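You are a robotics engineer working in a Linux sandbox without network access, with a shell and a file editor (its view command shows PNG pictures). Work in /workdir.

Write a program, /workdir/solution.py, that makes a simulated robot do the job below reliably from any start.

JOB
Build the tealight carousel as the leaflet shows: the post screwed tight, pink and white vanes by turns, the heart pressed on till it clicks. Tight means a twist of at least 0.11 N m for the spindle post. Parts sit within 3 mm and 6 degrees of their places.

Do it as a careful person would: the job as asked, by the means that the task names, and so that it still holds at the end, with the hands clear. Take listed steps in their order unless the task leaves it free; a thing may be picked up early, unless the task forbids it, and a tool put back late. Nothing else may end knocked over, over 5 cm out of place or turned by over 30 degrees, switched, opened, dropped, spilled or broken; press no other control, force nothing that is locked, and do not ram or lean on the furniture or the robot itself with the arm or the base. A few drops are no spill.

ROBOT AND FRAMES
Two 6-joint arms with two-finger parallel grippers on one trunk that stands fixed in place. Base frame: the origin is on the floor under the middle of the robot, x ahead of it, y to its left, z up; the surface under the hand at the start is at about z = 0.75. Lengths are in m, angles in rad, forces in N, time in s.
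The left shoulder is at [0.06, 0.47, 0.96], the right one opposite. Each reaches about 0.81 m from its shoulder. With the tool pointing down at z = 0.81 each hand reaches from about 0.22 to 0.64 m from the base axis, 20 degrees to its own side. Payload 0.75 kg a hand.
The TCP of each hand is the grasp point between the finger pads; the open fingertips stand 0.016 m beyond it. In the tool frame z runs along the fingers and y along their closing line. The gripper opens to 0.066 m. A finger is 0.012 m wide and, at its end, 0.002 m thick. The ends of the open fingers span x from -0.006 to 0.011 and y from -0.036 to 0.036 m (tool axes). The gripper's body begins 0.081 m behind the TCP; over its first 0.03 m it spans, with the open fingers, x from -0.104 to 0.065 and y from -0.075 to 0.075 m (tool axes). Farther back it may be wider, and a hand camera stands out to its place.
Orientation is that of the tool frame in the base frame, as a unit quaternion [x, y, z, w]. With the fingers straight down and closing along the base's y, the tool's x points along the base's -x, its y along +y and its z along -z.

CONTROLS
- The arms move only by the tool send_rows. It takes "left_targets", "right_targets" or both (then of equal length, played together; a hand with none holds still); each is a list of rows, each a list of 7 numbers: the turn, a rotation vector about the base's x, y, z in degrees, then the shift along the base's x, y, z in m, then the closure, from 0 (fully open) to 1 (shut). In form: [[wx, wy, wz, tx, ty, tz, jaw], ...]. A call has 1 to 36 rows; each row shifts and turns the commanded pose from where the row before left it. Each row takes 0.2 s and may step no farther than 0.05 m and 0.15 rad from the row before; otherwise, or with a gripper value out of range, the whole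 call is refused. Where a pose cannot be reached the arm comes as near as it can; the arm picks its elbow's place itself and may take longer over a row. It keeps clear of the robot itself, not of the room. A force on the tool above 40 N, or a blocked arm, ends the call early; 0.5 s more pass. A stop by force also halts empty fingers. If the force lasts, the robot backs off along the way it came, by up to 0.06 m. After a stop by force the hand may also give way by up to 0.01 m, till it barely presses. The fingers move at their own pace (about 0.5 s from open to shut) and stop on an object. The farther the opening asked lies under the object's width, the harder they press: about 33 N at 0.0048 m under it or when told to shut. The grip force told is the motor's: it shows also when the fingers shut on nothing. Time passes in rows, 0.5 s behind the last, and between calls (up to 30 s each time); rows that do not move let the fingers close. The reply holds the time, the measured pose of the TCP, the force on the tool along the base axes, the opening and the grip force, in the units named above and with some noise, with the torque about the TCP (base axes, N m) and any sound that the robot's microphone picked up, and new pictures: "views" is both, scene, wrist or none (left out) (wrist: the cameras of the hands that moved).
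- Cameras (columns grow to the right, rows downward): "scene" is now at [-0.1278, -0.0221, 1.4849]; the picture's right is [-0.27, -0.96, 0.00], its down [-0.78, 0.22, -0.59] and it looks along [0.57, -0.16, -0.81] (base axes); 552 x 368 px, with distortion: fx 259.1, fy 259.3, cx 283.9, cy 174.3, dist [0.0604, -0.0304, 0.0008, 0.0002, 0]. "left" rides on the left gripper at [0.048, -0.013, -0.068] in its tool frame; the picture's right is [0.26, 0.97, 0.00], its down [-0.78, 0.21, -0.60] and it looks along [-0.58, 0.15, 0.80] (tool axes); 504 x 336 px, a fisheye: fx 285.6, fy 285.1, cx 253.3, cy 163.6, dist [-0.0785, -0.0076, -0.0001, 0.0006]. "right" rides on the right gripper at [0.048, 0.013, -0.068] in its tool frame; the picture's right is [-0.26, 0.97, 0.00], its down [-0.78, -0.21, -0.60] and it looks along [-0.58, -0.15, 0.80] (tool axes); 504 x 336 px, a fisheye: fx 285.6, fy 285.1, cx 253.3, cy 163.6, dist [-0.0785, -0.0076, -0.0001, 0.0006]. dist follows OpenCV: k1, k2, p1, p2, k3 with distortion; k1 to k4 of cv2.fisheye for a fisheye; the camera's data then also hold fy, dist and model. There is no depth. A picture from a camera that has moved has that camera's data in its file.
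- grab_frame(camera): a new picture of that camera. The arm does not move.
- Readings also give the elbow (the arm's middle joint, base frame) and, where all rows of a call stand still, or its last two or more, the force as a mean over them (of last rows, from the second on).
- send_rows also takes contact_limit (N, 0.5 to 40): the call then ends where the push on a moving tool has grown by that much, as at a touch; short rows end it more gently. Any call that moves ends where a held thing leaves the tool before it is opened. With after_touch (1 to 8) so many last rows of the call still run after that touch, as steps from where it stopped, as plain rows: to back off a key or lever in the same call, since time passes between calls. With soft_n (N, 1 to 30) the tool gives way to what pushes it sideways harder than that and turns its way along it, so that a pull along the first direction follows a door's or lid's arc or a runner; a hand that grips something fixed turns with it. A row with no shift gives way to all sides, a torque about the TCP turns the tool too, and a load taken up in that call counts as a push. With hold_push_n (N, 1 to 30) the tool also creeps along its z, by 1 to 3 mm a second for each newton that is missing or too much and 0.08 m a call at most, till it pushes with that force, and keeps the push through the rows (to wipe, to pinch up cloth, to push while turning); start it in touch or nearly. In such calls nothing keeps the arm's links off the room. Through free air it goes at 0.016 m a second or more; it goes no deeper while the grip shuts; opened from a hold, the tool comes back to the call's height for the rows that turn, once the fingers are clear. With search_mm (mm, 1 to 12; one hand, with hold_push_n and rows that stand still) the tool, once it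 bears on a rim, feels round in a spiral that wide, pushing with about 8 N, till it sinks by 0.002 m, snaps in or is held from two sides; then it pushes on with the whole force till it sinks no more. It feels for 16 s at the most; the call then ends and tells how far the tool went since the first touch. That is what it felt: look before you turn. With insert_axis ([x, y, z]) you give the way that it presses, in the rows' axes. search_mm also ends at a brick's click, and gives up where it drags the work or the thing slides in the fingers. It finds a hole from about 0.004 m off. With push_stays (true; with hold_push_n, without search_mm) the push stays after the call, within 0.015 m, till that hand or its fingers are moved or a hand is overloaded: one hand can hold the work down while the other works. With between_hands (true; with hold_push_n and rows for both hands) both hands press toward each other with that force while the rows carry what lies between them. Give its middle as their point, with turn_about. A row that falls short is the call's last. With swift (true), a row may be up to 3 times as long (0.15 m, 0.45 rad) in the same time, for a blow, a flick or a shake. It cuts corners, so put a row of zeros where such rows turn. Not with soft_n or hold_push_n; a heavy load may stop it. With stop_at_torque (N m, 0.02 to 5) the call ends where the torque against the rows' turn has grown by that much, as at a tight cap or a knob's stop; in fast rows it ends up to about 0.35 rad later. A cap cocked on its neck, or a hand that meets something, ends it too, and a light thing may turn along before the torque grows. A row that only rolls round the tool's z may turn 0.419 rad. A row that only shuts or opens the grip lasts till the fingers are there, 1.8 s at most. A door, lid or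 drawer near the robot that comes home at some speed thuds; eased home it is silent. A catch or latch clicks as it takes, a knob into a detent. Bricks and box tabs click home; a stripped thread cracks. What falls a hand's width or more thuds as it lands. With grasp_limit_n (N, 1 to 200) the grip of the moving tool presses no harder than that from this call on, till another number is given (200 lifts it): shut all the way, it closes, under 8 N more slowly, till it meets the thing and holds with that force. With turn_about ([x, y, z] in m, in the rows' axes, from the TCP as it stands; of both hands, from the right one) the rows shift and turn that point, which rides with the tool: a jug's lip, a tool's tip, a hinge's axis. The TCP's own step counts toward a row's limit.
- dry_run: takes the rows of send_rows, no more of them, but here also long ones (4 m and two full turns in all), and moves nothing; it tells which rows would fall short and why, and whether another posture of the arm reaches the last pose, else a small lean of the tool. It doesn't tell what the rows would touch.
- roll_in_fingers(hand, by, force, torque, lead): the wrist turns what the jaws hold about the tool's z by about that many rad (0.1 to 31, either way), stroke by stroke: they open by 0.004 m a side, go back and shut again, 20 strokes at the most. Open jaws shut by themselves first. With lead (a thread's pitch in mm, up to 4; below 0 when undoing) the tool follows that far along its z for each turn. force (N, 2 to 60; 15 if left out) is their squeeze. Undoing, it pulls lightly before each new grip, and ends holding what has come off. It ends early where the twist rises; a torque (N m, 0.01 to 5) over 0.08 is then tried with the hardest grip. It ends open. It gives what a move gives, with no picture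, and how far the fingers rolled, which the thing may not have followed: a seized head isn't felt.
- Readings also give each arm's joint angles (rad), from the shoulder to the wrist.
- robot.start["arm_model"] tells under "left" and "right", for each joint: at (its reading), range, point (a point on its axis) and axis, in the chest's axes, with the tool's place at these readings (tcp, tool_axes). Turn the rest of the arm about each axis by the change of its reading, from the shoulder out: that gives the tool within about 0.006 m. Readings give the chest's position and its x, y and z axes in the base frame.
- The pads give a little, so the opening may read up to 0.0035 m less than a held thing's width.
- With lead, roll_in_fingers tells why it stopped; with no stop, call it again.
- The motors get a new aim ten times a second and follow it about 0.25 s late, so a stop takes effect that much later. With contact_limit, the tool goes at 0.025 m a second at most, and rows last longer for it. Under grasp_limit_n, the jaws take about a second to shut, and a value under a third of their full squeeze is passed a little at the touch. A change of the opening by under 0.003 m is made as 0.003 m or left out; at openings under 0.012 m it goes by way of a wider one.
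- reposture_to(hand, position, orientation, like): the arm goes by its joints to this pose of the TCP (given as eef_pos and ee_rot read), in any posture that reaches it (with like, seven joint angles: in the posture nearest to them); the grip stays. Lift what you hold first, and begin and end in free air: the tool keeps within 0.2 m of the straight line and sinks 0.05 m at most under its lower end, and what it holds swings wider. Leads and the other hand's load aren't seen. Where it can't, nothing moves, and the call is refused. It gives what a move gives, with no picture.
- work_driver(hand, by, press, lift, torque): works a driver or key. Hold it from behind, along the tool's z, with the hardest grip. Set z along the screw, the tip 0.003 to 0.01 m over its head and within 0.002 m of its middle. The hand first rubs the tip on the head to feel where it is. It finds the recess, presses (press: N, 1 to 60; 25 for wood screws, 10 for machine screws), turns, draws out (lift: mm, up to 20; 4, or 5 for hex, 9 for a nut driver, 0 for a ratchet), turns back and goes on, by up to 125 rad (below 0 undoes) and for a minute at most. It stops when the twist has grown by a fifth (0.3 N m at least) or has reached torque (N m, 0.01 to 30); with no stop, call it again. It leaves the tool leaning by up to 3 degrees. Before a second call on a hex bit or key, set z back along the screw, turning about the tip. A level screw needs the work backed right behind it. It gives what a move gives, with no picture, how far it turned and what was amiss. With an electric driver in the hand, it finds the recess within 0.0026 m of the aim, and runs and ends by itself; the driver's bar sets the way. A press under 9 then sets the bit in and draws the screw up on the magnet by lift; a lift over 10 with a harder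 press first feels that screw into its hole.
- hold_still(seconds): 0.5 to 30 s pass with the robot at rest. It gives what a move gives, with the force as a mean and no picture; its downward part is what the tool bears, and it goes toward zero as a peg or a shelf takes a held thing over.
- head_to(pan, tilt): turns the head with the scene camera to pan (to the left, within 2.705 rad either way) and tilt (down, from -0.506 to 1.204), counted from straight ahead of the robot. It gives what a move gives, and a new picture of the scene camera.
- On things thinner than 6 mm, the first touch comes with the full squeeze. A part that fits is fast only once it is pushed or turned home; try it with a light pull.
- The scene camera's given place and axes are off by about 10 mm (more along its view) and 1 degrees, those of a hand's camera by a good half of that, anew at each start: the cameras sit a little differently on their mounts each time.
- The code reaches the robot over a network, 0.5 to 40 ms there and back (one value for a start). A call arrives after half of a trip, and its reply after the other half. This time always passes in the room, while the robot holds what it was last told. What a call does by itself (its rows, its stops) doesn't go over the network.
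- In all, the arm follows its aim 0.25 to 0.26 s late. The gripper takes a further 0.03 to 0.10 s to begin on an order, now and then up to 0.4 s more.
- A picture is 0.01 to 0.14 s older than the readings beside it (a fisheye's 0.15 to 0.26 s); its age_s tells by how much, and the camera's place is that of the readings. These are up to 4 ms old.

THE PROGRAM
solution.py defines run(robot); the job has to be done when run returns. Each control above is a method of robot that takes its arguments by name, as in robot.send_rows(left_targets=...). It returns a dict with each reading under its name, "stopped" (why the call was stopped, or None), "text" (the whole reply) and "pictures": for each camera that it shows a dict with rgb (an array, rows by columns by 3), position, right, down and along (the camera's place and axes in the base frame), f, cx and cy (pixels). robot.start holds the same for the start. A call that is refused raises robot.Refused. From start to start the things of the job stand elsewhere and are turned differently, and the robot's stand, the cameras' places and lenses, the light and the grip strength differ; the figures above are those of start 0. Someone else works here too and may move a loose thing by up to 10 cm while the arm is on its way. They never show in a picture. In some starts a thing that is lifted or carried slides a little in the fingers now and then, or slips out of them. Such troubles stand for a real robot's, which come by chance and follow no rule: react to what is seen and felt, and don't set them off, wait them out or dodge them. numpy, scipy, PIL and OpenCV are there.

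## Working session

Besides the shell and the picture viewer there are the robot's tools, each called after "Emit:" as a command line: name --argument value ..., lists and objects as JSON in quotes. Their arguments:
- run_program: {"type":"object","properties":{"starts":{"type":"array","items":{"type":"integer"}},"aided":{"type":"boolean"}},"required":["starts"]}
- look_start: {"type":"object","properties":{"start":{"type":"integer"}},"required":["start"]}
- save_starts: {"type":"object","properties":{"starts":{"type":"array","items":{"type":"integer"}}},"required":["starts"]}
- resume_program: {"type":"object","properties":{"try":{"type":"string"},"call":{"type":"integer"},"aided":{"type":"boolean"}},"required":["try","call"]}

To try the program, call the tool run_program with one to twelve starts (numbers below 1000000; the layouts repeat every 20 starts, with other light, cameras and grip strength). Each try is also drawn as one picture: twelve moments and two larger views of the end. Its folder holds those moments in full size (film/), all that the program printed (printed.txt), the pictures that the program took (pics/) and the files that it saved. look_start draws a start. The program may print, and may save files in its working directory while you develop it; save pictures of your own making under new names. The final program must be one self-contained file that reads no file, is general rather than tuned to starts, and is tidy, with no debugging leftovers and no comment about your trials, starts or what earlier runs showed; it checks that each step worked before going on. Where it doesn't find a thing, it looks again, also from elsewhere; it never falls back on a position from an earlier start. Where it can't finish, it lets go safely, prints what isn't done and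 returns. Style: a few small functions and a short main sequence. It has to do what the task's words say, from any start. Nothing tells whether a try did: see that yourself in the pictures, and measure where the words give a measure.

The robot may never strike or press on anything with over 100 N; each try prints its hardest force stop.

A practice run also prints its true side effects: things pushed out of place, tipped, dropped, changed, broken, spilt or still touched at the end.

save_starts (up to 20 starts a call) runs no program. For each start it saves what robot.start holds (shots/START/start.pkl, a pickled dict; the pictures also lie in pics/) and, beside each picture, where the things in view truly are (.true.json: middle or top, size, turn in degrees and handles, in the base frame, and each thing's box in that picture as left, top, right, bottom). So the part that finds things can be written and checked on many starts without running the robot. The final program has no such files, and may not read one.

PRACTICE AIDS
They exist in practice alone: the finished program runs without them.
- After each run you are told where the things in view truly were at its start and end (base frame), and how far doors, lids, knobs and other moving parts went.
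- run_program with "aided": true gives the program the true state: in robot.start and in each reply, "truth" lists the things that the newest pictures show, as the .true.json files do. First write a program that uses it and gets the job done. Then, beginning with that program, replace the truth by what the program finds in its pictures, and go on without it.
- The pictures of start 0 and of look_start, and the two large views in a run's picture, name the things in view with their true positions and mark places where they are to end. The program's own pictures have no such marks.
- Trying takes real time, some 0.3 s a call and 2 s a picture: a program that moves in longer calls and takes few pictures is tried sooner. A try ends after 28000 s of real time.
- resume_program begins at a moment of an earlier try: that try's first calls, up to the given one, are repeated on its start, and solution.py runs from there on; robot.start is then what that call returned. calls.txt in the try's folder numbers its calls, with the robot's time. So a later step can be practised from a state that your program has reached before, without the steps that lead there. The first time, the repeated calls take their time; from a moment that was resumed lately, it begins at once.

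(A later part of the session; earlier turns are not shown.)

```bash
cd /workdir; cat src/h_skills.py
```

```text
# ---------------------------------------------------------------- picking up and putting down

IN_HAND = spread(0.7, 0.8), spread(2.5, 5)
SLACK = {"plinth": spread((2, 2, 0.1), (0.05, 0.05, 2)), "post": spread(1.5, (0.3, 0.3, 0.1)),
         "hub": spread((1, 1, 0.5), (1.5, 1.5, 6))}
FROM_ABOVE = -20, -5, 10, 25


def sight(cell, views, part, *doubts, or_at=()):
    """Corrects the part's pose by these pictures, with the first doubt that will do. Returns whether they show it there."""
    screens = [(BOARD, np.eye(4))] + [(p.shape, p.pose) for p in cell.parts if p is not part]
    on_board = not part.on and not on_plinth(cell, part) or part is cell.plinth
    shape = part.shape
    if shape is TEALIGHT:
        shape = CUP if views and (inverse(part.pose) @ views[0].pose)[2, 3] < 0 else shape if on_board else WAX
    fits = [fit(views, shape, guess, doubt, (12, 8, 5, 3, 2) if doubt[0, 0] > 2 * MM ** 2 else (5, 3, 2), screens)
            for doubt in doubts for guess in (*or_at, part.pose)]
    found = next(found for found in fits if found.support >= max(other.support for other in fits) - 0.1)
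    show(cell, views, part, found, shape)  # dev
    seen = found.support > (max(part.kind.sure - 0.3, 0.4) if on_board else 0.28) and found.count > 20
    if seen:
        part.put(found.pose, part.on)
    return seen


def insist(cell, views, part, *doubts):
    if not sight(cell, views, part, *doubts):
        raise Trouble("the %s is not where it should be" % part.kind.name)


def watch(cell, arm, spot, across, nearest=0.16, tilts=(10, 22, 34, 46), elsewhere=False):
    """Takes this hand's camera to a place from which it sees the spot at a good angle to another line of sight."""
    def clear(k):
        hidden = np.any([shape.hides(place(inverse(at), around), place(inverse(at), eyes[k]), 0) for shape, at in screens], 0)
        return hidden.sum() < 2 and cell.leeway(arm, tools[k], 0.016) > 0.015

    tools = np.array([viewpoint(spot, aim(azimuth, tilt, roll), nearest + farther)
                      for azimuth in range(0, 360, 15) for tilt in tilts for roll in (-30, 0, 30)
                      for farther in (0, 0.03, 0.07, 0.12, 0.18)])
    eyes = (tools @ arm.calibration.lens())[:, :3, 3]
    angles, distances = arm.calibration.rough_joints(tools), np.linalg.norm(eyes - spot, axis=1)
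    costs = (0.3 * strain(angles) + np.abs(angles - arm.q).max(1) / 150 + 15 * distances + 5 * (distances > nearest + 0.095)
             + 3 * (unit(eyes - spot) @ unit(across)) ** 2 + 10 * elsewhere * (unit(eyes - spot) @ unit(arm.eye - spot) > 0.93))
    screens = cell.bulk(cell.other(arm), cell.other(arm).pose)[:1] + [(p.shape, p.pose) for p in cell.fitted(*VANE_NAMES)]
    around = spot + 6 * MM * np.array([[1, 0, 0.3], [-1, 0, 0.3], [0, 1, 0.3], [0, -1, 0.3]])
    if not cell.visit(arm, (tools[k] for k in np.argsort(costs)[:np.isfinite(costs).sum()] if clear(k))):
        raise Trouble("the %s hand finds no place to look from" % arm.side)


def close_in(part, arm, grasp, tool):
    """Brings the open fingers round the part, straight along their length, and shuts them."""
    arm.line(tool @ shift(z=-0.012))
    arm.trim(tool @ shift(z=-0.012), TIP, (1.5, 3))
    arm.line(tool)
    arm.trim(tool, TIP, (1.2, 1.0), 3)
    if np.linalg.norm(place(tool, TIP) - place(arm.pose, TIP)) > 4 * MM:
        raise Trouble("the fingers do not get round the %s" % part.kind.name)
    arm.grip(0, part.kind.force)
    note("gripped", part.kind.name, arm.side, arm.gap, grasp.width, arm.reply[arm.side + "_gripper_force"], difference(arm.pose, tool) * 1000)  # dev
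    if not -min(4 * MM, 0.7 * grasp.width) < arm.gap - grasp.width < 2.5 * MM:
        raise Trouble("the fingers missed the %s" % part.kind.name)
    part.at = nudged(np.eye(4), difference(inverse(arm.pose) @ tool, np.eye(4)) * [1, 0, 1, 0, 1, 0]) @ inverse(grasp.tool)
    part.on, part.grasp, part.source = arm, grasp, tool @ inverse(grasp.tool)


def take_hold(cell, part, carry):
    """Looks at the part from close by and grasps it."""
    arm, hold = carry.arm, carry.roll @ carry.grasp.tool
    cell.park(cell.other(arm))
    arm.grip(OPEN)
    watch(cell, arm, part.middle, (part.pose @ hold)[:3, :3] @ [-0.42, 0, 0.9], tilts=FROM_ABOVE)
    views = cell.look(arm)
    insist(cell, views, part, spread(3, 6))
    arm.grip(max(carry.gap, 0.04))
    cell.travel(arm, part.pose @ hold @ shift(z=-0.05))
    views += cell.look(arm)
    insist(cell, views[1:], part, spread(1, 2))
    insist(cell, views, part, spread(1.5, 4))
    arm.grip(carry.gap)
    close_in(part, arm, carry.grasp, part.pose @ hold)


def pick(cell, part, carry):
    take_hold(cell, part, carry)
    carry.arm.line(LIFTS[-1] @ carry.arm.pose, free=False)
    insist(cell, cell.look(carry.arm), part, *IN_HAND)


def back_off(arm):
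    arm.grip(arm.gap + 10 * MM)
    arm.line(arm.pose @ shift(z=-0.045), free=False)


def let_go(part, on=None):
    arm = part.on
    part.put(part.pose, on)
    back_off(arm)


def lay_down(cell, part, at):
    """Puts the held part on the board."""
    arm = part.on
    cell.travel(arm, shift(z=0.04) @ at @ inverse(part.at))
    sight(cell, cell.look(arm), part, *IN_HAND)
    tool, hand = at @ inverse(part.at), hand_shape(round(arm.gap / MM) + 10).corners
    if not np.isfinite(strain(arm.calibration.joints(tool))) or place(tool, hand)[:, 2].min() < -3 * MM:
        tool = at @ part.grasp.tool
    floor = max(place(at, part.shape.corners)[:, 2].min(), 0)
    tool[2, 3] += floor - place(tool, np.r_[hand, place(part.at, part.shape.corners)])[:, 2].min()
    arm.line(shift(z=0.005) @ tool)
    arm.trim(shift(z=MM) @ tool, TIP, (4, 0.8), 4)
    note("  laying", difference(part.pose, at) * 1000, np.array(arm.reply[arm.side + "_ft_force"]))  # dev
    let_go(part)
    find_again(cell, arm, part)


def find_again(cell, arm, part):
    """Finds out how a part that this hand has just left has come to rest."""
    arm.grip(OPEN)
    views = cell.look(arm)
    watch(cell, arm, part.middle, arm.eye - part.middle, tilts=FROM_ABOVE)
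    views += cell.look(arm)
    options = [weigh(views, part.kind, part.pose)] + examine(views, part.kind, part.middle * [1, 1, 0])
    found = max(options, key=lambda option: option[0])[2]
    show(cell, views, part, found, part.shape)  # dev
    if found.support < part.kind.sure - 0.1:
        raise Trouble("the %s has not stayed where it was put" % part.kind.name)
    part.put(found.pose)
    checkpoint(cell, "laid")  # dev


def way_out(cell, part):
    """The carry that takes a part towards a free spot well off the plinth."""
    spots = [at for at in resting_places(cell, part) if abs(place(at, part.shape.middle)[1] - cell.plinth.middle[1]) > 0.19
             and np.linalg.norm(place(at, part.shape.middle) - part.middle) > 0.1]
    return plan(cell, part, spots, fitting=False)


def free_up(cell, part):
    """Moves the part aside or, where no hand gets at it, the neighbour that is in the way. Returns whether it could."""
    for other in sorted(cell.loose(*list(KINDS)[1:]), key=lambda other: np.linalg.norm(other.middle - part.middle))[:4]:
        thinned = copy.copy(cell)
        thinned.parts = [p for p in cell.parts if p is part or p is not other]
        if way_out(thinned, part) and (carry := way_out(cell, other)):
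            note("clear away", other.kind.name, carry.arm.side, other.pose[:3, 3] * 1000, carry.to[:3, 3] * 1000)  # dev
            pick(cell, other, carry)
            lay_down(cell, other, carry.to)
            return True
    return False


def ways_to_drag(cell, part, spot):
    """The arm, its pose with the fingertips on this spot of the part, and the shift that draws it to the open board."""
    def clear(arm, tool, way):
        limbs = (limb for at in (tool, tool @ shift(z=-0.04), way @ tool) for limb in arm.limbs(at, 0))
        return all(cell.room_for(*limb, 4 * MM, [part]) > 2 * MM for limb in limbs)

    towards = heading([0, 0.25 * np.sign(spot[1] - cell.plinth.middle[1]), 0] - spot)
    for skew in (0, 25, -25, 50, -50, 75, -75, 100, -100):
        step = place(turn("z", towards + skew), [0.06, 0, 0])
        if all(cell.room_for(part.shape, pose(step * share + 3 * MM * UP) @ part.pose, MM, [part]) > 0
               for share in (0.33, 0.67, 1)):
            options = [(arm, pose(spot) @ aim(azimuth, tilt, roll) @ pose(-TIP), pose(step)) for arm in cell.arms.values()
                       for azimuth in range(0, 360, 15) for tilt in (20, 35, 45, 55, 62) for roll in EITHER_WAY]
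            costs = [strain(arm.calibration.rough_joints(np.array([tool, way @ tool]))).sum() for arm, tool, way in options]
            yield from (options[k] for k in np.argsort(costs) if costs[k] < 8 and clear(*options[k]))


def drag_out(cell, part):
    """Slides a part that no grasp gets at, with the shut fingertips on top of it. Returns whether it could."""
    spot = place(part.pose, np.mean([place(grasp.tool, TIP) for grasp in part.kind.grasps], 0))
    points = place(part.pose, part.shape.points)
    spot[2] = points[np.argsort(np.linalg.norm((points - spot)[:, :2], axis=1))[:len(points) // 5], 2].max()
    arm, tool, way = next(ways_to_drag(cell, part, spot), (None, None, None))
    if not arm:
        return False
    note("drag", part.kind.name, arm.side, spot * 1000, way[:3, 3] * 1000, angle(tool[:3, 2], -UP))  # dev
    cell.park(cell.other(arm))
    arm.grip(OPEN)
    watch(cell, arm, part.middle, [1, 0, 0], tilts=(10, 25, 40, 55))
    before = part.middle
    insist(cell, cell.look(arm), part, spread(3, 6))
    tool = pose(part.middle - before) @ tool
    arm.grip(0)
    cell.travel(arm, tool @ shift(z=-0.04))
    arm.line(shift(z=0.006) @ tool)
    arm.trim(shift(z=0.006) @ tool, TIP, (1.5, 2), 3)
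    arm.line(shift(z=-0.005) @ tool, free=False)
    note("  pressed", (tool - arm.pose)[:3, 3] * 1000, np.array(arm.reply[arm.side + "_ft_force"]))  # dev
    arm.line(shift(z=-0.005) @ way @ tool, free=False, pace=0.004)
    note("  dragged", (way @ tool - arm.pose)[:3, 3] * 1000, np.array(arm.reply[arm.side + "_ft_force"]))  # dev
    part.put(way @ part.pose)
    arm.line(shift(z=0.01) @ arm.pose @ shift(z=-0.04), free=False)
    find_again(cell, arm, part)
    return True


def prepare(cell, name, goals):
    """A loose part of this name and the carry that takes it to a goal, after as many new grasps as that needs."""
    parts = [part for part in cell.loose(name) if on_plinth(cell, part)] or cell.loose(name)
    if not parts:
        raise Trouble("a %s is missing" % name)
    for _ in range(8):
        part, carry = next(((part, carry) for part in parts if (carry := plan(cell, part, goals))), (parts[0], None))
        if not carry:
            if free_up(cell, part) or drag_out(cell, part):
                continue
            break
        note("plan", part.kind.name, carry.arm.side, carry.final, [g is carry.grasp for g in part.kind.grasps].index(True), "gap", carry.gap, "roll %d" % heading(carry.roll[1:, 1]), part.pose[:3, 3] * 1000, "%d" % heading(part.pose[2, [2, 1]]), carry.to[:3, 3] * 1000, "%d" % heading(carry.to[2, [2, 1]]))  # dev
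        if carry.final:
            return part, carry
        pick(cell, part, carry)
        lay_down(cell, part, carry.to)
        parts = [part]
    raise Trouble("no grasp takes a %s to its place" % name)


# ---------------------------------------------------------------- fitting a part onto another

def measure(cell, arm, part, base, goal):
    """How far the part at this hand is from a pose on the base, by the pictures of both hands."""
    for last in (False, False, True):
        views = cell.look(*cell.arms.values())
        if sight(cell, views, base, SLACK[base.kind.name]):
            screens = [(p.shape, p.pose) for p in cell.parts if p is not base]
            for view in views:
                seen = fit([view], base.shape, base.pose, spread(0.5, 0.1), (3, 2), screens)
                view.pose = base.pose @ inverse(seen.pose) @ view.pose
            if sight(cell, views, part, *IN_HAND, or_at=[] if part.held else [base.pose @ goal]):
                note("  miss", difference(part.pose, base.pose @ goal) * [1000, 1000, 1000, 57.3, 57.3, 57.3])  # dev
                return difference(part.pose, base.pose @ goal)
        if not last:
            watch(cell, cell.other(arm), part.pose[:3, 3], arm.eye - part.pose[:3, 3], elsewhere=True)
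    raise Trouble("the %s or the %s is not where it should be" % (part.kind.name, base.kind.name))


def align(cell, part, base, goal, within):
    """Brings the held part to within so many mm of a pose on the base."""
    arm = part.on
    for _ in range(5):
        miss = measure(cell, arm, part, base, goal)
        tool, askew = base.pose @ goal @ inverse(part.at), np.linalg.norm(miss[3:]) > np.radians(2)
        if np.isinf(strain(arm.calibration.joints(tool), 8)) or cell.room_for(arm.shape, tool, MM, [part]) < -2 * MM:
            raise Trouble("the %s has shifted too far in the fingers" % part.kind.name)
        if askew:
            arm.line(tool)
        if not arm.trim(tool, part.at[:3, 3], (within, 1.2), 10):
            arm.relax()
        elif np.linalg.norm(miss[:2]) < 1.5 * MM and not askew:
            return


def hover(cell, part, base, goal, depth):
    """Takes the held part over its place on the base, which is so deep, and has the other hand watch."""
    arm, wanted = part.on, base.pose @ goal
    cell.travel(arm, shift(z=depth + 0.03) @ wanted @ inverse(part.at))
    arm.line(shift(z=depth + 0.007) @ wanted @ inverse(part.at))
    mouth = wanted[:3, 3] + depth * UP * ("vane" not in part.kind.name)
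    watch(cell, cell.other(arm), mouth, arm.eye - mouth)


def lower(part, goal, tries):
    """Lets the held part down, too softly to harm what it meets. Returns whether it got as low as the goal."""
    for _ in range(tries):
        part.on.slide(goal[:3, 3] - part.pose[:3, 3] - MM * UP, part.at[:3, 3], free=False)
        note("    lower", (part.pose - goal)[:3, 3] * 1000, np.array(part.on.reply[part.on.side + "_ft_force"]))  # dev
        if part.pose[2, 3] < goal[2, 3] + 0.5 * MM:
            return True
    return False


def bear_down(part, forces, done):
    """Presses on the held part with one force after the other till it is done, and eases off."""
    arm = part.on
    for newtons in forces:
        if done():
            break
        arm.press(arm.q, part.at[:3, 3], newtons)
        note("    press", newtons, part.pose[:3, 3] * 1000, arm.reply[arm.side + "_mean force"])  # dev
    arm.press(arm.q, part.at[:3, 3], 0.4)


def insert(cell, part, base, goal, depth):
    """Gets the held part into the mouth of its place. A hand that meets the rim slides on outward, so it aims a little short."""
    arm = part.on
    carry = Carry(arm, part.grasp, min(part.grasp.width + 10 * MM, OPEN), np.eye(4), goal, True)

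    def entered():
        miss = difference(part.pose, base.pose @ goal)
        part.begun = carry if np.linalg.norm(miss[:2]) < 3 * MM and miss[2] < depth - 2 * MM else None
        return part.begun

    hover(cell, part, base, goal, depth)
    for attempt in range(6):
        short = 0.8 * MM * unit((arm.shoulder - base.middle) * [1, 1, 0]) @ base.pose[:3, :3]
        align(cell, part, base, pose(short + (depth + 2.2 * MM) * UP) @ goal, 0.5)
        checkpoint(cell, "aligned")  # dev
        lower(part, base.pose @ shift(z=depth - 3.5 * MM) @ goal, 3)
        if not entered() and (attempt > 1 or part.shape is not POST):
            bear_down(part, (2, 4), entered)
            if not entered():
                arm.feel(part.at[:3, 3])
                entered()
        miss = measure(cell, arm, part, base, goal)
        if entered():
            return
        arm.line(shift(z=depth + 0.008 - miss[2]) @ arm.pose, free=False)
    raise Trouble("the %s does not go in" % part.kind.name)


def seated(cell, arm, part, base, goal, within=1.6):
    """Whether the part sits in its place, no more than so many mm too high."""
    miss = measure(cell, arm, part, base, goal)
    part.fitted = np.linalg.norm(miss[:2]) < 2.5 * MM and miss[2] < within * MM and np.linalg.norm(miss[3:5]) < np.radians(6)
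    note("DONE" if part.fitted else "NOT SEATED", part.kind.name, part.at[:3, 3] * 1000, truth(cell, part.kind.name), truth(cell, "plinth"))  # dev
    checkpoint(cell, part.kind.name)  # dev
    return part.fitted


def leave(cell, part, base, goal, within=1.6):
    """Lets the part go. Returns whether it sits in its place."""
    arm = part.on
    let_go(part, base)
    return seated(cell, arm, part, base, goal, within)


def push_home(cell, part, base, goal):
    """Sinks a part that has entered its place. Where it binds, the fingers let go and take a fresh hold."""
    arm = part.on
    for _ in range(3):
        if not lower(part, base.pose @ goal, 2):
            bear_down(part, (2, 5, 8), lambda: part.pose[2, 3] < (base.pose @ goal)[2, 3] + 0.5 * MM)
        if leave(cell, part, base, goal):
            return
        close_in(part, arm, part.grasp, part.pose @ part.grasp.tool)
    raise Trouble("the %s does not sit in its place" % part.kind.name)
```

```bash
cd /workdir; cat dev/dry.py; cat /tmp/head.py; cat dev/driver.py; cat /tmp/d1.txt /tmp/d2.txt | grep -v ':[01] ' | cut -c1-250
```

```text
"""offline dry run of the whole sequence: real planning and routes, perfect perception and motion. args: layout:seed (seed 0 = as it was)"""
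exec(open('/workdir/dev/wrap.py').read())
import sys,inspect
CK=dict([(0, '035_start60/ck_41'), (1, '035_start61/ck_41'), (2, '035_start62/ck_41'), (3, '035_start63/ck_41'), (4, '035_start64/ck_41'), (5,'035_start65/ck_41'),(6, '042_start86/ck_41'), (7, '042_start87/ck_41'), (8, '042_start88/ck_44'), (9, '042_start89/ck_41'), (10, '042_start90/ck_41'), (11, '042_start91/ck_41'), (12, '042_start92/ck_41'), (13, '042_start93/ck_41'), (14, '042_start94/ck_41'), (15, '042_start95/ck_41'), (16, '042_start96/ck_41'), (17, '042_start97/ck_41'), (18, '035_start58/ck_41'), (19, '035_start59/ck_41')])
CK[5]='035_start65/ck_81'
OUT=[]; S=type('S',(),dict(cell=None,part=None,width=0,near={},carries=0))
def note(*a):
    if a[0]=='plan' and abs(int(a[7][5:]))>15: OUT.append('R24')
    if a[0]=='clear away': OUT.append('[%s]'%a[1][:2])
    if a[0]=='drag': OUT.append('drag-%s@%d,%d'%(a[1][:2],*a[3][:2]))
    if a[0]=='TROUBLE':
        fr=[x.split(' in ')[-1].strip() for x in a[2].split('|') if 'line' in x and ' in ' in x and 'File' in x]
        OUT.append('!%s(%s)'%(str(a[1])[:40],'>'.join(fr[-3:])))
checkpoint=lambda *a:0; truth=lambda *a:0; show=lambda *a:0
_print=print
def print(*a,**k): pass
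def swing(self,path,free=True,rest=True):
    who=[f.function for f in inspect.stack(0)[1:5]]
    if who[0] not in('visit',):
        cell=S.cell; other=cell.other(self)
        for q in path[::2]+[path[-1]]:
            tool=self.calibration.tool(q); ign=[S.part]+([p for p in cell.parts if p.fitted and 'vane' in p.kind.name] if 'spin' in who else [])
            for p in cell.parts:
                if p in ign or p.held: continue
                c=min(clearance(*l,p.shape,p.pose,MM) for l in self.limbs(tool,self.gap))
                c2=min([clearance(x.shape,tool@x.at,p.shape,p.pose,MM) for x in cell.parts if x.on is self and (not p.fitted and p is not cell.plinth or 'vane' in p.kind.name)],default=1)
                for cc,w in ((c,'hand'),(c2,'load')):
                    if cc<-0.7*MM: key='%s:%s/%s-%s'%(S.part.kind.name[:6],who[1] if who[0]=='line' else who[0],w,p.kind.name[:6]); S.near[key]=min(S.near.get(key,0),round(cc*1000))
            c=min(clearance(*l,*m,MM) for l in self.limbs(tool,self.gap) for m in other.limbs(other.pose,other.gap))
            if c<0: key='%s:%s/arms'%(S.part.kind.name[:6],who[1]); S.near[key]=min(S.near.get(key,0),round(c*1000))
    self.q=path[-1]
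Arm.swing=swing
def goto(self,tool): self.q=self.calibration.joints(tool)
Arm.trim=lambda self,goal,point,within,tries=6:(goto(self,pose(place(goal,point)-place(self.pose,point))@self.pose),True)[1]
Arm.slide=lambda self,offset,point=TIP,free=True,pace=0:goto(self,pose(offset+MM*UP)@self.pose)
def grip(self,gap,force=200): self.gap=min(gap,OPEN) or S.width; self.reply={self.side+k:v for k,v in (('_gripper_force',min(force,30)),('_ft_force',[0,0,0]),('_mean force',0))}
Arm.grip=grip; Arm.relax=lambda self:0
Cell.look=lambda self,*arms:[]
def sight(*a,**k): return True
def measure(cell,arm,part,base,goal): return difference(part.pose,base.pose@goal)
_close_in=close_in
def close_in(part,arm,grasp,tool): S.part=part; S.width=grasp.width; S.carries+=1; _close_in(part,arm,grasp,tool)
def bear_down(part,forces,done):
    if part.kind.name=='heart': part.on.clicked=True; goto(part.on,shift(z=(S.cell.fitted('hub')[0].pose@HEART_HOME)[2,3]-part.pose[2,3])@part.on.pose)
_let_go=let_go
def let_go(part,on=None):
    _let_go(part,on); S.width=0
    if part.kind.name=='tealight' and on: part.at[2,3]=.016
def find_again(cell,arm,p):
    arm.grip(OPEN); watch(cell,arm,p.middle,arm.eye-p.middle,tilts=FROM_ABOVE); at=p.pose
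    at=max([at@rolled(-r) for r in p.kind.rolls],key=lambda a:max(a[2,:3]@r[2,:3] for r in p.kind.rests))
    if 'vane' in p.kind.name and abs(heading(at[2,[2,1]])+100)<3: at=pose(at[:3,3])@turn('z',heading(at[:3,0]))@lying(-74,-6)
    p.put(grounded(p.shape,at))
def find_rotor(*a): pass
_stroke=stroke
def stroke(cell,arm,post,start,end,force,look=False):
    S.part=post; S.width=COLLAR.width
    if look or force>10: _stroke(cell,arm,post,start,end,force,look)
    post.at=POST_HOME; S.width=0
def take_stock(cell):
    cell.survey(variety=True)
def shuffle(cell,rng,count):
    loose=cell.parts[1:]
    for p in rng.choice(loose,count,replace=False):
        for _ in range(200):
            rest=p.pose if p.pose[2,3]<.016 and ('vane' in p.kind.name or p.kind.name=='heart') else p.kind.rests[1 if 'vane' in p.kind.name else 0]
            mid=p.middle[:2]+rng.uniform(-.12,.12,2); at=turn('z',rng.uniform(0,360))@pose(rotation=rest[:3,:3])@pose(-p.shape.middle); at=shift(*mid)@grounded(p.shape,at)
            if -.18<mid[0]<.145 and abs(mid[1])<.37 and np.linalg.norm(mid)>.1 and cell.room_for(p.shape,shift(z=.002)@at,3*MM,[p])>2.5*MM: p.put(at); break
class R:
    class Refused(Exception): pass
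def setup(arg):
    n,seed=map(int,arg.split(':')); cell=S.cell=restore(None,'runs/%s.pkl'%CK[n]); cell.robot=R; rng=np.random.default_rng([n,seed]); OUT.clear(); S.near={}; S.carries=0; S.part=cell.plinth
    for a in cell.arms.values(): a.grip(OPEN)
    if seed: shuffle(cell,rng,9)
    return cell
if __name__=='__main__':
  for arg in sys.argv[1:]:
    cell=setup(arg); t=time.time(); steps=list(STEPS)
    while steps and attempt(cell,*steps[0]): steps.pop(0)
    T=[(k,len(list(g))) for k,g in itertools.groupby(OUT)]
    _print(arg,'FAILED '+steps[0][0] if steps else 'ok',S.carries,'%.0fs'%(time.time()-t),' '.join(k+('x%d'%c if c>1 else '') for k,c in T),S.near or '',flush=True)
LIMIT=4200
A=(range(8), dict(tealight=(.7,4),post=(.9,2),hub=(.9,2)))
B=(None, dict(vane=(.3,2),heart=(.9,2)))
C=([4,5,6,7,8,9,10,14], dict(post=(.9,1),vane=(.7,3),heart=(.9,3)))
GROUPS={86:A,87:A,88:A,89:A,90:A,91:A,92:B,93:B,94:B,95:C,96:C,97:C}
exec(open('/workdir/dev/wrap.py').read())
_run = run
PEND = {}
class Enough(Exception): pass
def inject(n, DROP):
    """emulated slips: the fingers open in mid carry"""
    global pick
    rng = np.random.default_rng(n); _pick = pick; _send = Arm.send; count = {}
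    def pick(cell, part, carry):
        PEND.clear(); key = part.kind.name.split()[-1]; chance, most = DROP.get(key, (0, 0))
        usual = any(angle(part.pose[2, :3], rest[2, :3]) < 30 for rest in part.kind.rests) or key == 'vane'
        if rng.random() < chance and count.get(key, 0) < most and usual and carry.final:
            count[key] = count.get(key, 0) + 1
            PEND.update(part=part, phase=rng.choice([1, 2, 3], p=[0.15, 0.7, 0.15]), count=0, cell=cell)
        _pick(cell, part, carry)
    def send(self, commands, **options):
        if time.time() - T0 > LIMIT: raise Enough
        if PEND and PEND['part'].on is self and len(commands) > 3 and not options:
            PEND['count'] += 1
            if PEND['count'] == PEND['phase']:
                part, phase, cell = PEND['part'], PEND['phase'], PEND['cell']; PEND.clear()
                k = max(1, int(len(commands) * rng.uniform(0.3, 1)))
                _send(self, commands[:k]); jaw = self.jaw
                if part.kind.name == 'tealight' and rng.random() < 0.7:
                    for lean in (75, -75, 60, -60):
                        tool = shift(z=0.05) @ self.pose @ turn('y', lean)
                        if angle((tool @ part.at)[:3, 2], UP) > 55 and np.isfinite(strain(self.calibration.joints(tool))) and cell.visit(self, [tool]): break
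                at = part.middle * 1000
                self.jaw = max(0, 1 - (self.gap + 0.01) / OPEN); _send(self, [self.command] * 4)
                self.jaw = jaw; _send(self, [self.command] * 4)
                self.relax()
                note('DROPPED', part.kind.name, 'phase', phase, at, 'gap', self.gap)
                raise Trouble('it slipped out')
        return _send(self, commands, **options)
    Arm.send = send
_find_parts = find_parts
def find_parts(views, known, fallen):
    found = _find_parts(views, known, fallen)
    pickle.dump(([(v.key, v.pose, [(round(s.gapmm), a) for s, a in v.screens if hasattr(s, 'gapmm')]) for v in views],
                 [(p.kind.name, p.pose, p.fitted) for p in known], [(p.kind.name, p.pose) for p in found], ROBOT.last.get('truth')), open('stock_%d.pkl' % ROBOT.n, 'wb'))
    return found
_take_stock = take_stock
MISSING = [0]
def take_stock(cell):
    _take_stock(cell)
    note('ODD', [(p.kind.name, np.round(p.middle * 1000).tolist(), int(angle(p.pose[:3, 2], UP))) for p in cell.parts[1:] if not p.fitted and
                 (on_plinth(cell, p) or 'vane' not in p.kind.name and all(angle(p.pose[2, :3], r[2, :3]) > 12 for r in p.kind.rests))])
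    if len(cell.parts) < 14:
        note('MISSING', [k.name for k in KINDS.values() if sum(p.kind is k for p in cell.parts) < k.count])
        MISSING[0] += 1
        if GROUPS and MISSING[0] > 2: raise Enough
def run(robot):
    n = int(os.getcwd().split('start')[-1])
    steps, drop = GROUPS.get(n, (None, None))
    if steps: STEPS[:] = [STEPS[k] for k in steps]
    if drop: inject(n, drop)
    try: _run(Rec(robot))
    except Enough: print('gave up')
    note('END', [(t['name'], np.round(t['centre'], 4).tolist(), t.get('yaw'), t.get('tilt')) for t in ROBOT.last.get('truth', [])])
0:2 ok 18 35s R24x2 
```

```bash
cd /workdir; cat src/b_shapes.py
```

```text
# ---------------------------------------------------------------- shapes (outlines in mm, results in m)

def circle(radius, sides=32, phase=0.0):
    a = np.radians(phase) + np.arange(sides) * 2 * np.pi / sides
    return radius * np.c_[np.cos(a), np.sin(a)]


def box(x0, x1, y0, y1):
    return np.array([[x0, y0], [x1, y0], [x1, y1], [x0, y1]], float)


class Piece:
    """A convex body between two outlines, with points along its edges.

    A "solid" hides what is behind it, a "wall" does not, a "bore" is a wall seen from within
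    and a "mark" is the rim of a hole in a top face. Edges without a colour are not looked for.
    """

    def __init__(self, outline, low, high, colour=None, at=np.eye(4), kind="solid", spacing=1.5, top=None):
        order = -1 if kind in ("bore", "mark") else 1
        lower, upper = (np.c_[ring, np.full(len(ring), z)][::order]
                        for ring, z in ((outline, low), (outline if top is None else top, high)))
        sides = unit(np.cross(np.roll(upper, -1, 0) - lower, upper - np.roll(lower, -1, 0)))
        rows = []
        for i, side in enumerate(sides):
            edges = [(upper[i], upper[i + 1 - len(sides)], UP, side)]
            if kind != "mark":
                edges += [(lower[i], lower[i + 1 - len(sides)], -UP, side), (lower[i], upper[i], sides[i - 1], side)]
            for start, end, first, second in edges:
                count = max(1, round(np.linalg.norm(end - start) / spacing))
                rows += [(start + (end - start) * (k + 0.5) / count, unit(end - start), first, second) for k in range(count)]
        rows = np.array(rows)
        self.points = place(at, rows[:, 0] * MM)
        self.tangent, self.first, self.second = (rows[:, k] @ at[:3, :3].T for k in (1, 2, 3))
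        self.corners = place(at, np.r_[lower, upper] * MM)
        self.normals = np.r_[sides, [UP, -UP]] @ at[:3, :3].T
        self.extent = (self.normals @ self.corners.T).max(1)
        self.middle = self.corners.mean(0)
        self.radius = np.linalg.norm(self.corners - self.middle, axis=1).max()
        self.colour, self.kind = colour, kind

    def crossed(self, points, eye, margin):
        """Which of the lines from the points to the eye pass through the body."""
        aside = np.sum((self.middle - eye) ** 2) - (unit(points - eye) @ (self.middle - eye)) ** 2
        near = np.flatnonzero((aside < (self.radius + 2 * abs(margin)) ** 2) & (self.distance(eye) > 12 * MM))
        depth = self.extent + margin - points[near] @ self.normals.T
        rate = (eye - points[near]) @ self.normals.T
        t = depth / np.where(np.abs(rate) < 1e-9, 1e-9, rate)
        hit = np.zeros(len(points), bool)
        hit[near] = np.where(rate < 0, t, 0).max(1) < np.where(rate < 0, 1, t).min(1)
        return hit

    def skin(self, area=25 * MM ** 2):
        """The colour, points spread evenly over the surface, and their normals scaled to the area that each stands for."""
        hull = ConvexHull(self.corners)
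        a, b, c = self.corners[hull.simplices].swapaxes(0, 1)
        count = int(hull.area / area) + 1
        areas = np.linalg.norm(np.cross(b - a, c - a), axis=1) / 2
        faces = np.searchsorted(np.cumsum(areas), (np.arange(count) + 0.5) * hull.area / count)
        u, v = (np.arange(count)[:, None] * step % 1 for step in (0.75488, 0.56984))
        u, v = np.where(u + v > 1, 1 - u, u), np.where(u + v > 1, 1 - v, v)
        return self.colour, a[faces] + u * (b - a)[faces] + v * (c - a)[faces], hull.equations[faces, :3] * hull.area / count

    def distance(self, points):
        return (points @ self.normals.T - self.extent).max(-1)


class Shape:
    def __init__(self, *pieces):
        self.pieces = pieces
        self.bodies = [piece for piece in pieces if piece.kind in ("solid", "wall")]
        self.solids = [piece for piece in pieces if piece.kind == "solid"]
        for name in ("points", "tangent", "first", "second", "corners"):
            setattr(self, name, np.concatenate([getattr(piece, name) for piece in pieces]))
        self.colour = np.concatenate([[piece.colour or ""] * len(piece.points) for piece in pieces])
        self.marks = np.concatenate([[piece.kind == "mark"] * len(piece.points) for piece in pieces])
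        self.middle = (self.corners.min(0) + self.corners.max(0)) / 2
        self.radius = np.linalg.norm(self.corners - self.middle, axis=1).max()

    @cached_property
    def skin(self):
        return [piece.skin() for piece in self.solids if piece.colour not in (None, "any")]

    def outline(self, eye):
        """The edge points that stand out against something of another colour."""
        first, second = (np.einsum("ij,ij->i", normal, eye - self.points) > 0 for normal in (self.first, self.second))
        seen = np.flatnonzero(np.where(self.marks, first, first != second) & (self.colour != ""))
        for solid in self.solids:
            alike = (self.colour[seen] == solid.colour) & ~self.marks[seen]
            seen = seen[~solid.crossed(self.points[seen] + (self.points[seen] - eye) * alike[:, None], eye, -0.05 * MM)]
        return seen

    def hides(self, points, eye, margin):
        return np.any([solid.crossed(points, eye, margin) for solid in self.solids], 0)


def clearance(a, a_pose, b, b_pose, enough):
    """The gap between two shapes, up to enough; below zero where they overlap."""
    to_b = inverse(b_pose) @ a_pose
    if np.linalg.norm(place(to_b, a.middle) - b.middle) > a.radius + b.radius + enough:
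        return enough
    middles, radii = place(to_b, [p.middle for p in a.bodies]), np.array([p.radius for p in a.bodies])
    for other in b.bodies:
        for k in np.flatnonzero(other.distance(middles) - radii < enough):
            own = a.bodies[k]
            enough = min(enough, other.distance(place(to_b, own.points)).min(),
                         own.distance(place(inverse(to_b), other.points)).min())
    return enough


def vane_shape(colour):
    half = np.array([(26, 4), (40.3, 17), (68, 20.8), (76, 12)])
    return Shape(Piece(box(-3.5, 3.5, -3.5, 3.5), -13, 0, "beige"), Piece(box(-4.2, 27.7, -4.8, 4.8), 0, 12.6, colour),
                 Piece(np.r_[half * [1, -1], half[::-1]], -0.9, 0.9, colour, shift(z=6.4 * MM) @ turn("x", 28)))


@lru_cache(None)
def hand_shape(gap_mm):
    """The gripper in its tool frame. Only the fingers' edges are looked for."""
    pieces = [Piece(box(-30, 28, -75, 75), -110, -72, spacing=6), Piece(box(-40, 38, -36, 36), -140, -76, spacing=6),
              Piece(box(36, 63, -26, 26), -102, -70, spacing=6), Piece(box(-111, -40, -23, 23), -145, -95, spacing=6),
              Piece(box(-32, 30, -36, 36), -230, -140, spacing=10)]
    for sign in (1, -1):
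        def section(x0, x1, y0, y1):
            return box(x0, x1, *sorted((sign * (gap_mm / 2 + y0), sign * (gap_mm / 2 + y1))))

        pieces += [Piece(section(-21.3, 19.3, 5.3, 25.7), -40, 14.9, "dark", top=section(-1.55, 8.3, -0.15, 1.75)),
                   Piece(section(-29, 33, 6, 32), -66, -39, spacing=4, top=section(-22, 24, 5, 29))]
    return Shape(*pieces)


RINGS = [turn("z", 45 + 90 * k) @ shift(54 * MM, 0, 16 * MM) for k in range(4)]
BLOCKS = [shift(-70 * MM, y * MM) for y in (-294, -232, -170, 170, 232, 294)]
SOCKETS = [turn("z", 60 * k) @ shift(21 * MM, 0, 18 * MM) for k in range(6)]
STANDS = [Piece(box(-w, w, -w, w), 0, 20, "beige", at, kind) for at in BLOCKS for w, kind in ((12.3, "solid"), (3.75, "mark"))]
BOARD = Shape(Piece(box(-190, 150, -380, 380), -0.02, 0, "teal", kind="wall", spacing=8), *STANDS)
PLINTH = Shape(Piece(circle(84, 64), 0, 15, "grey", spacing=4), Piece(circle(83, 64), 15, 16, "grey", spacing=4),
               Piece(circle(11), 16, 20.3, "gold"), Piece(circle(4, 16), 20.3, 32.3, "gold"),
               *[Piece(circle(r), 0, 6.4, "gold", at, kind) for at in RINGS for r, kind in ((22.6, "wall"), (20, "bore"))])
KIT = Shape(*BOARD.pieces, *PLINTH.pieces)
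TEALIGHT = Shape(Piece(circle(18.9, 48), 0, 15.9, spacing=4), Piece(circle(18.7, 48), 15.9, 16, "wax", spacing=2.5),
                 Piece(circle(0.8, 4), 16, 23))
WAX = Shape(Piece(circle(18.0, 64), 15.15, 15.25, "rosy"))
CUP = Shape(Piece(circle(18.6, 48), 0, 0.1, "grey", spacing=2.5))
POST = Shape(Piece(circle(11.8), 0, 15.3, "gold"), Piece(circle(6.7), 15.3, 76.7, "gold"),
             Piece(circle(12.1), 76.7, 95.4, "gold"), Piece(circle(2.8, 16), 95.4, 137, "any"))
HUB = Shape(Piece(circle(33, 6, 30), 0, 18, "brown"), Piece(circle(3.5, 16), 0, 18, "brown", kind="mark"),
            *[Piece(box(-3.82, 3.82, -3.82, 3.82), -18, 0, "brown", at, "mark") for at in SOCKETS])
HEART = Shape(Piece(circle(7.9, 24), 0, 18, "gold"),
              *[Piece(outline, -6.2, 6.2, "red", turn("x", 90)) for outline in (
                  circle(7.3, 24) + [7.6, 35.1], circle(7.3, 24) + [-7.6, 35.1],
                  [(0, 18.3), (12.3, 29.1), (0, 35.1), (-12.3, 29.1)])])
CAROUSEL = Shape(Piece(circle(14, 8), 20, 160, spacing=6), Piece(circle(100, 20), 128, 157, spacing=8))
FOREARM_SHAPE = Shape(Piece(circle(34, 6), 0, 310, spacing=20))
VANES = {colour: vane_shape(colour) for colour in ("pink", "white")}
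ROOM = Shape(Piece(box(-190, 150, -380, 380), -30, -2, spacing=100), Piece(box(-400, 500, -600, 600), -200, -11, spacing=200),
             Piece(box(235, 400, -280, 280), -9, 275, spacing=30))
FIXTURES = Shape(*ROOM.pieces, *STANDS)
TRUNK = Shape(Piece(box(-100, 165, -600, 600), 600, 855, spacing=200))
```

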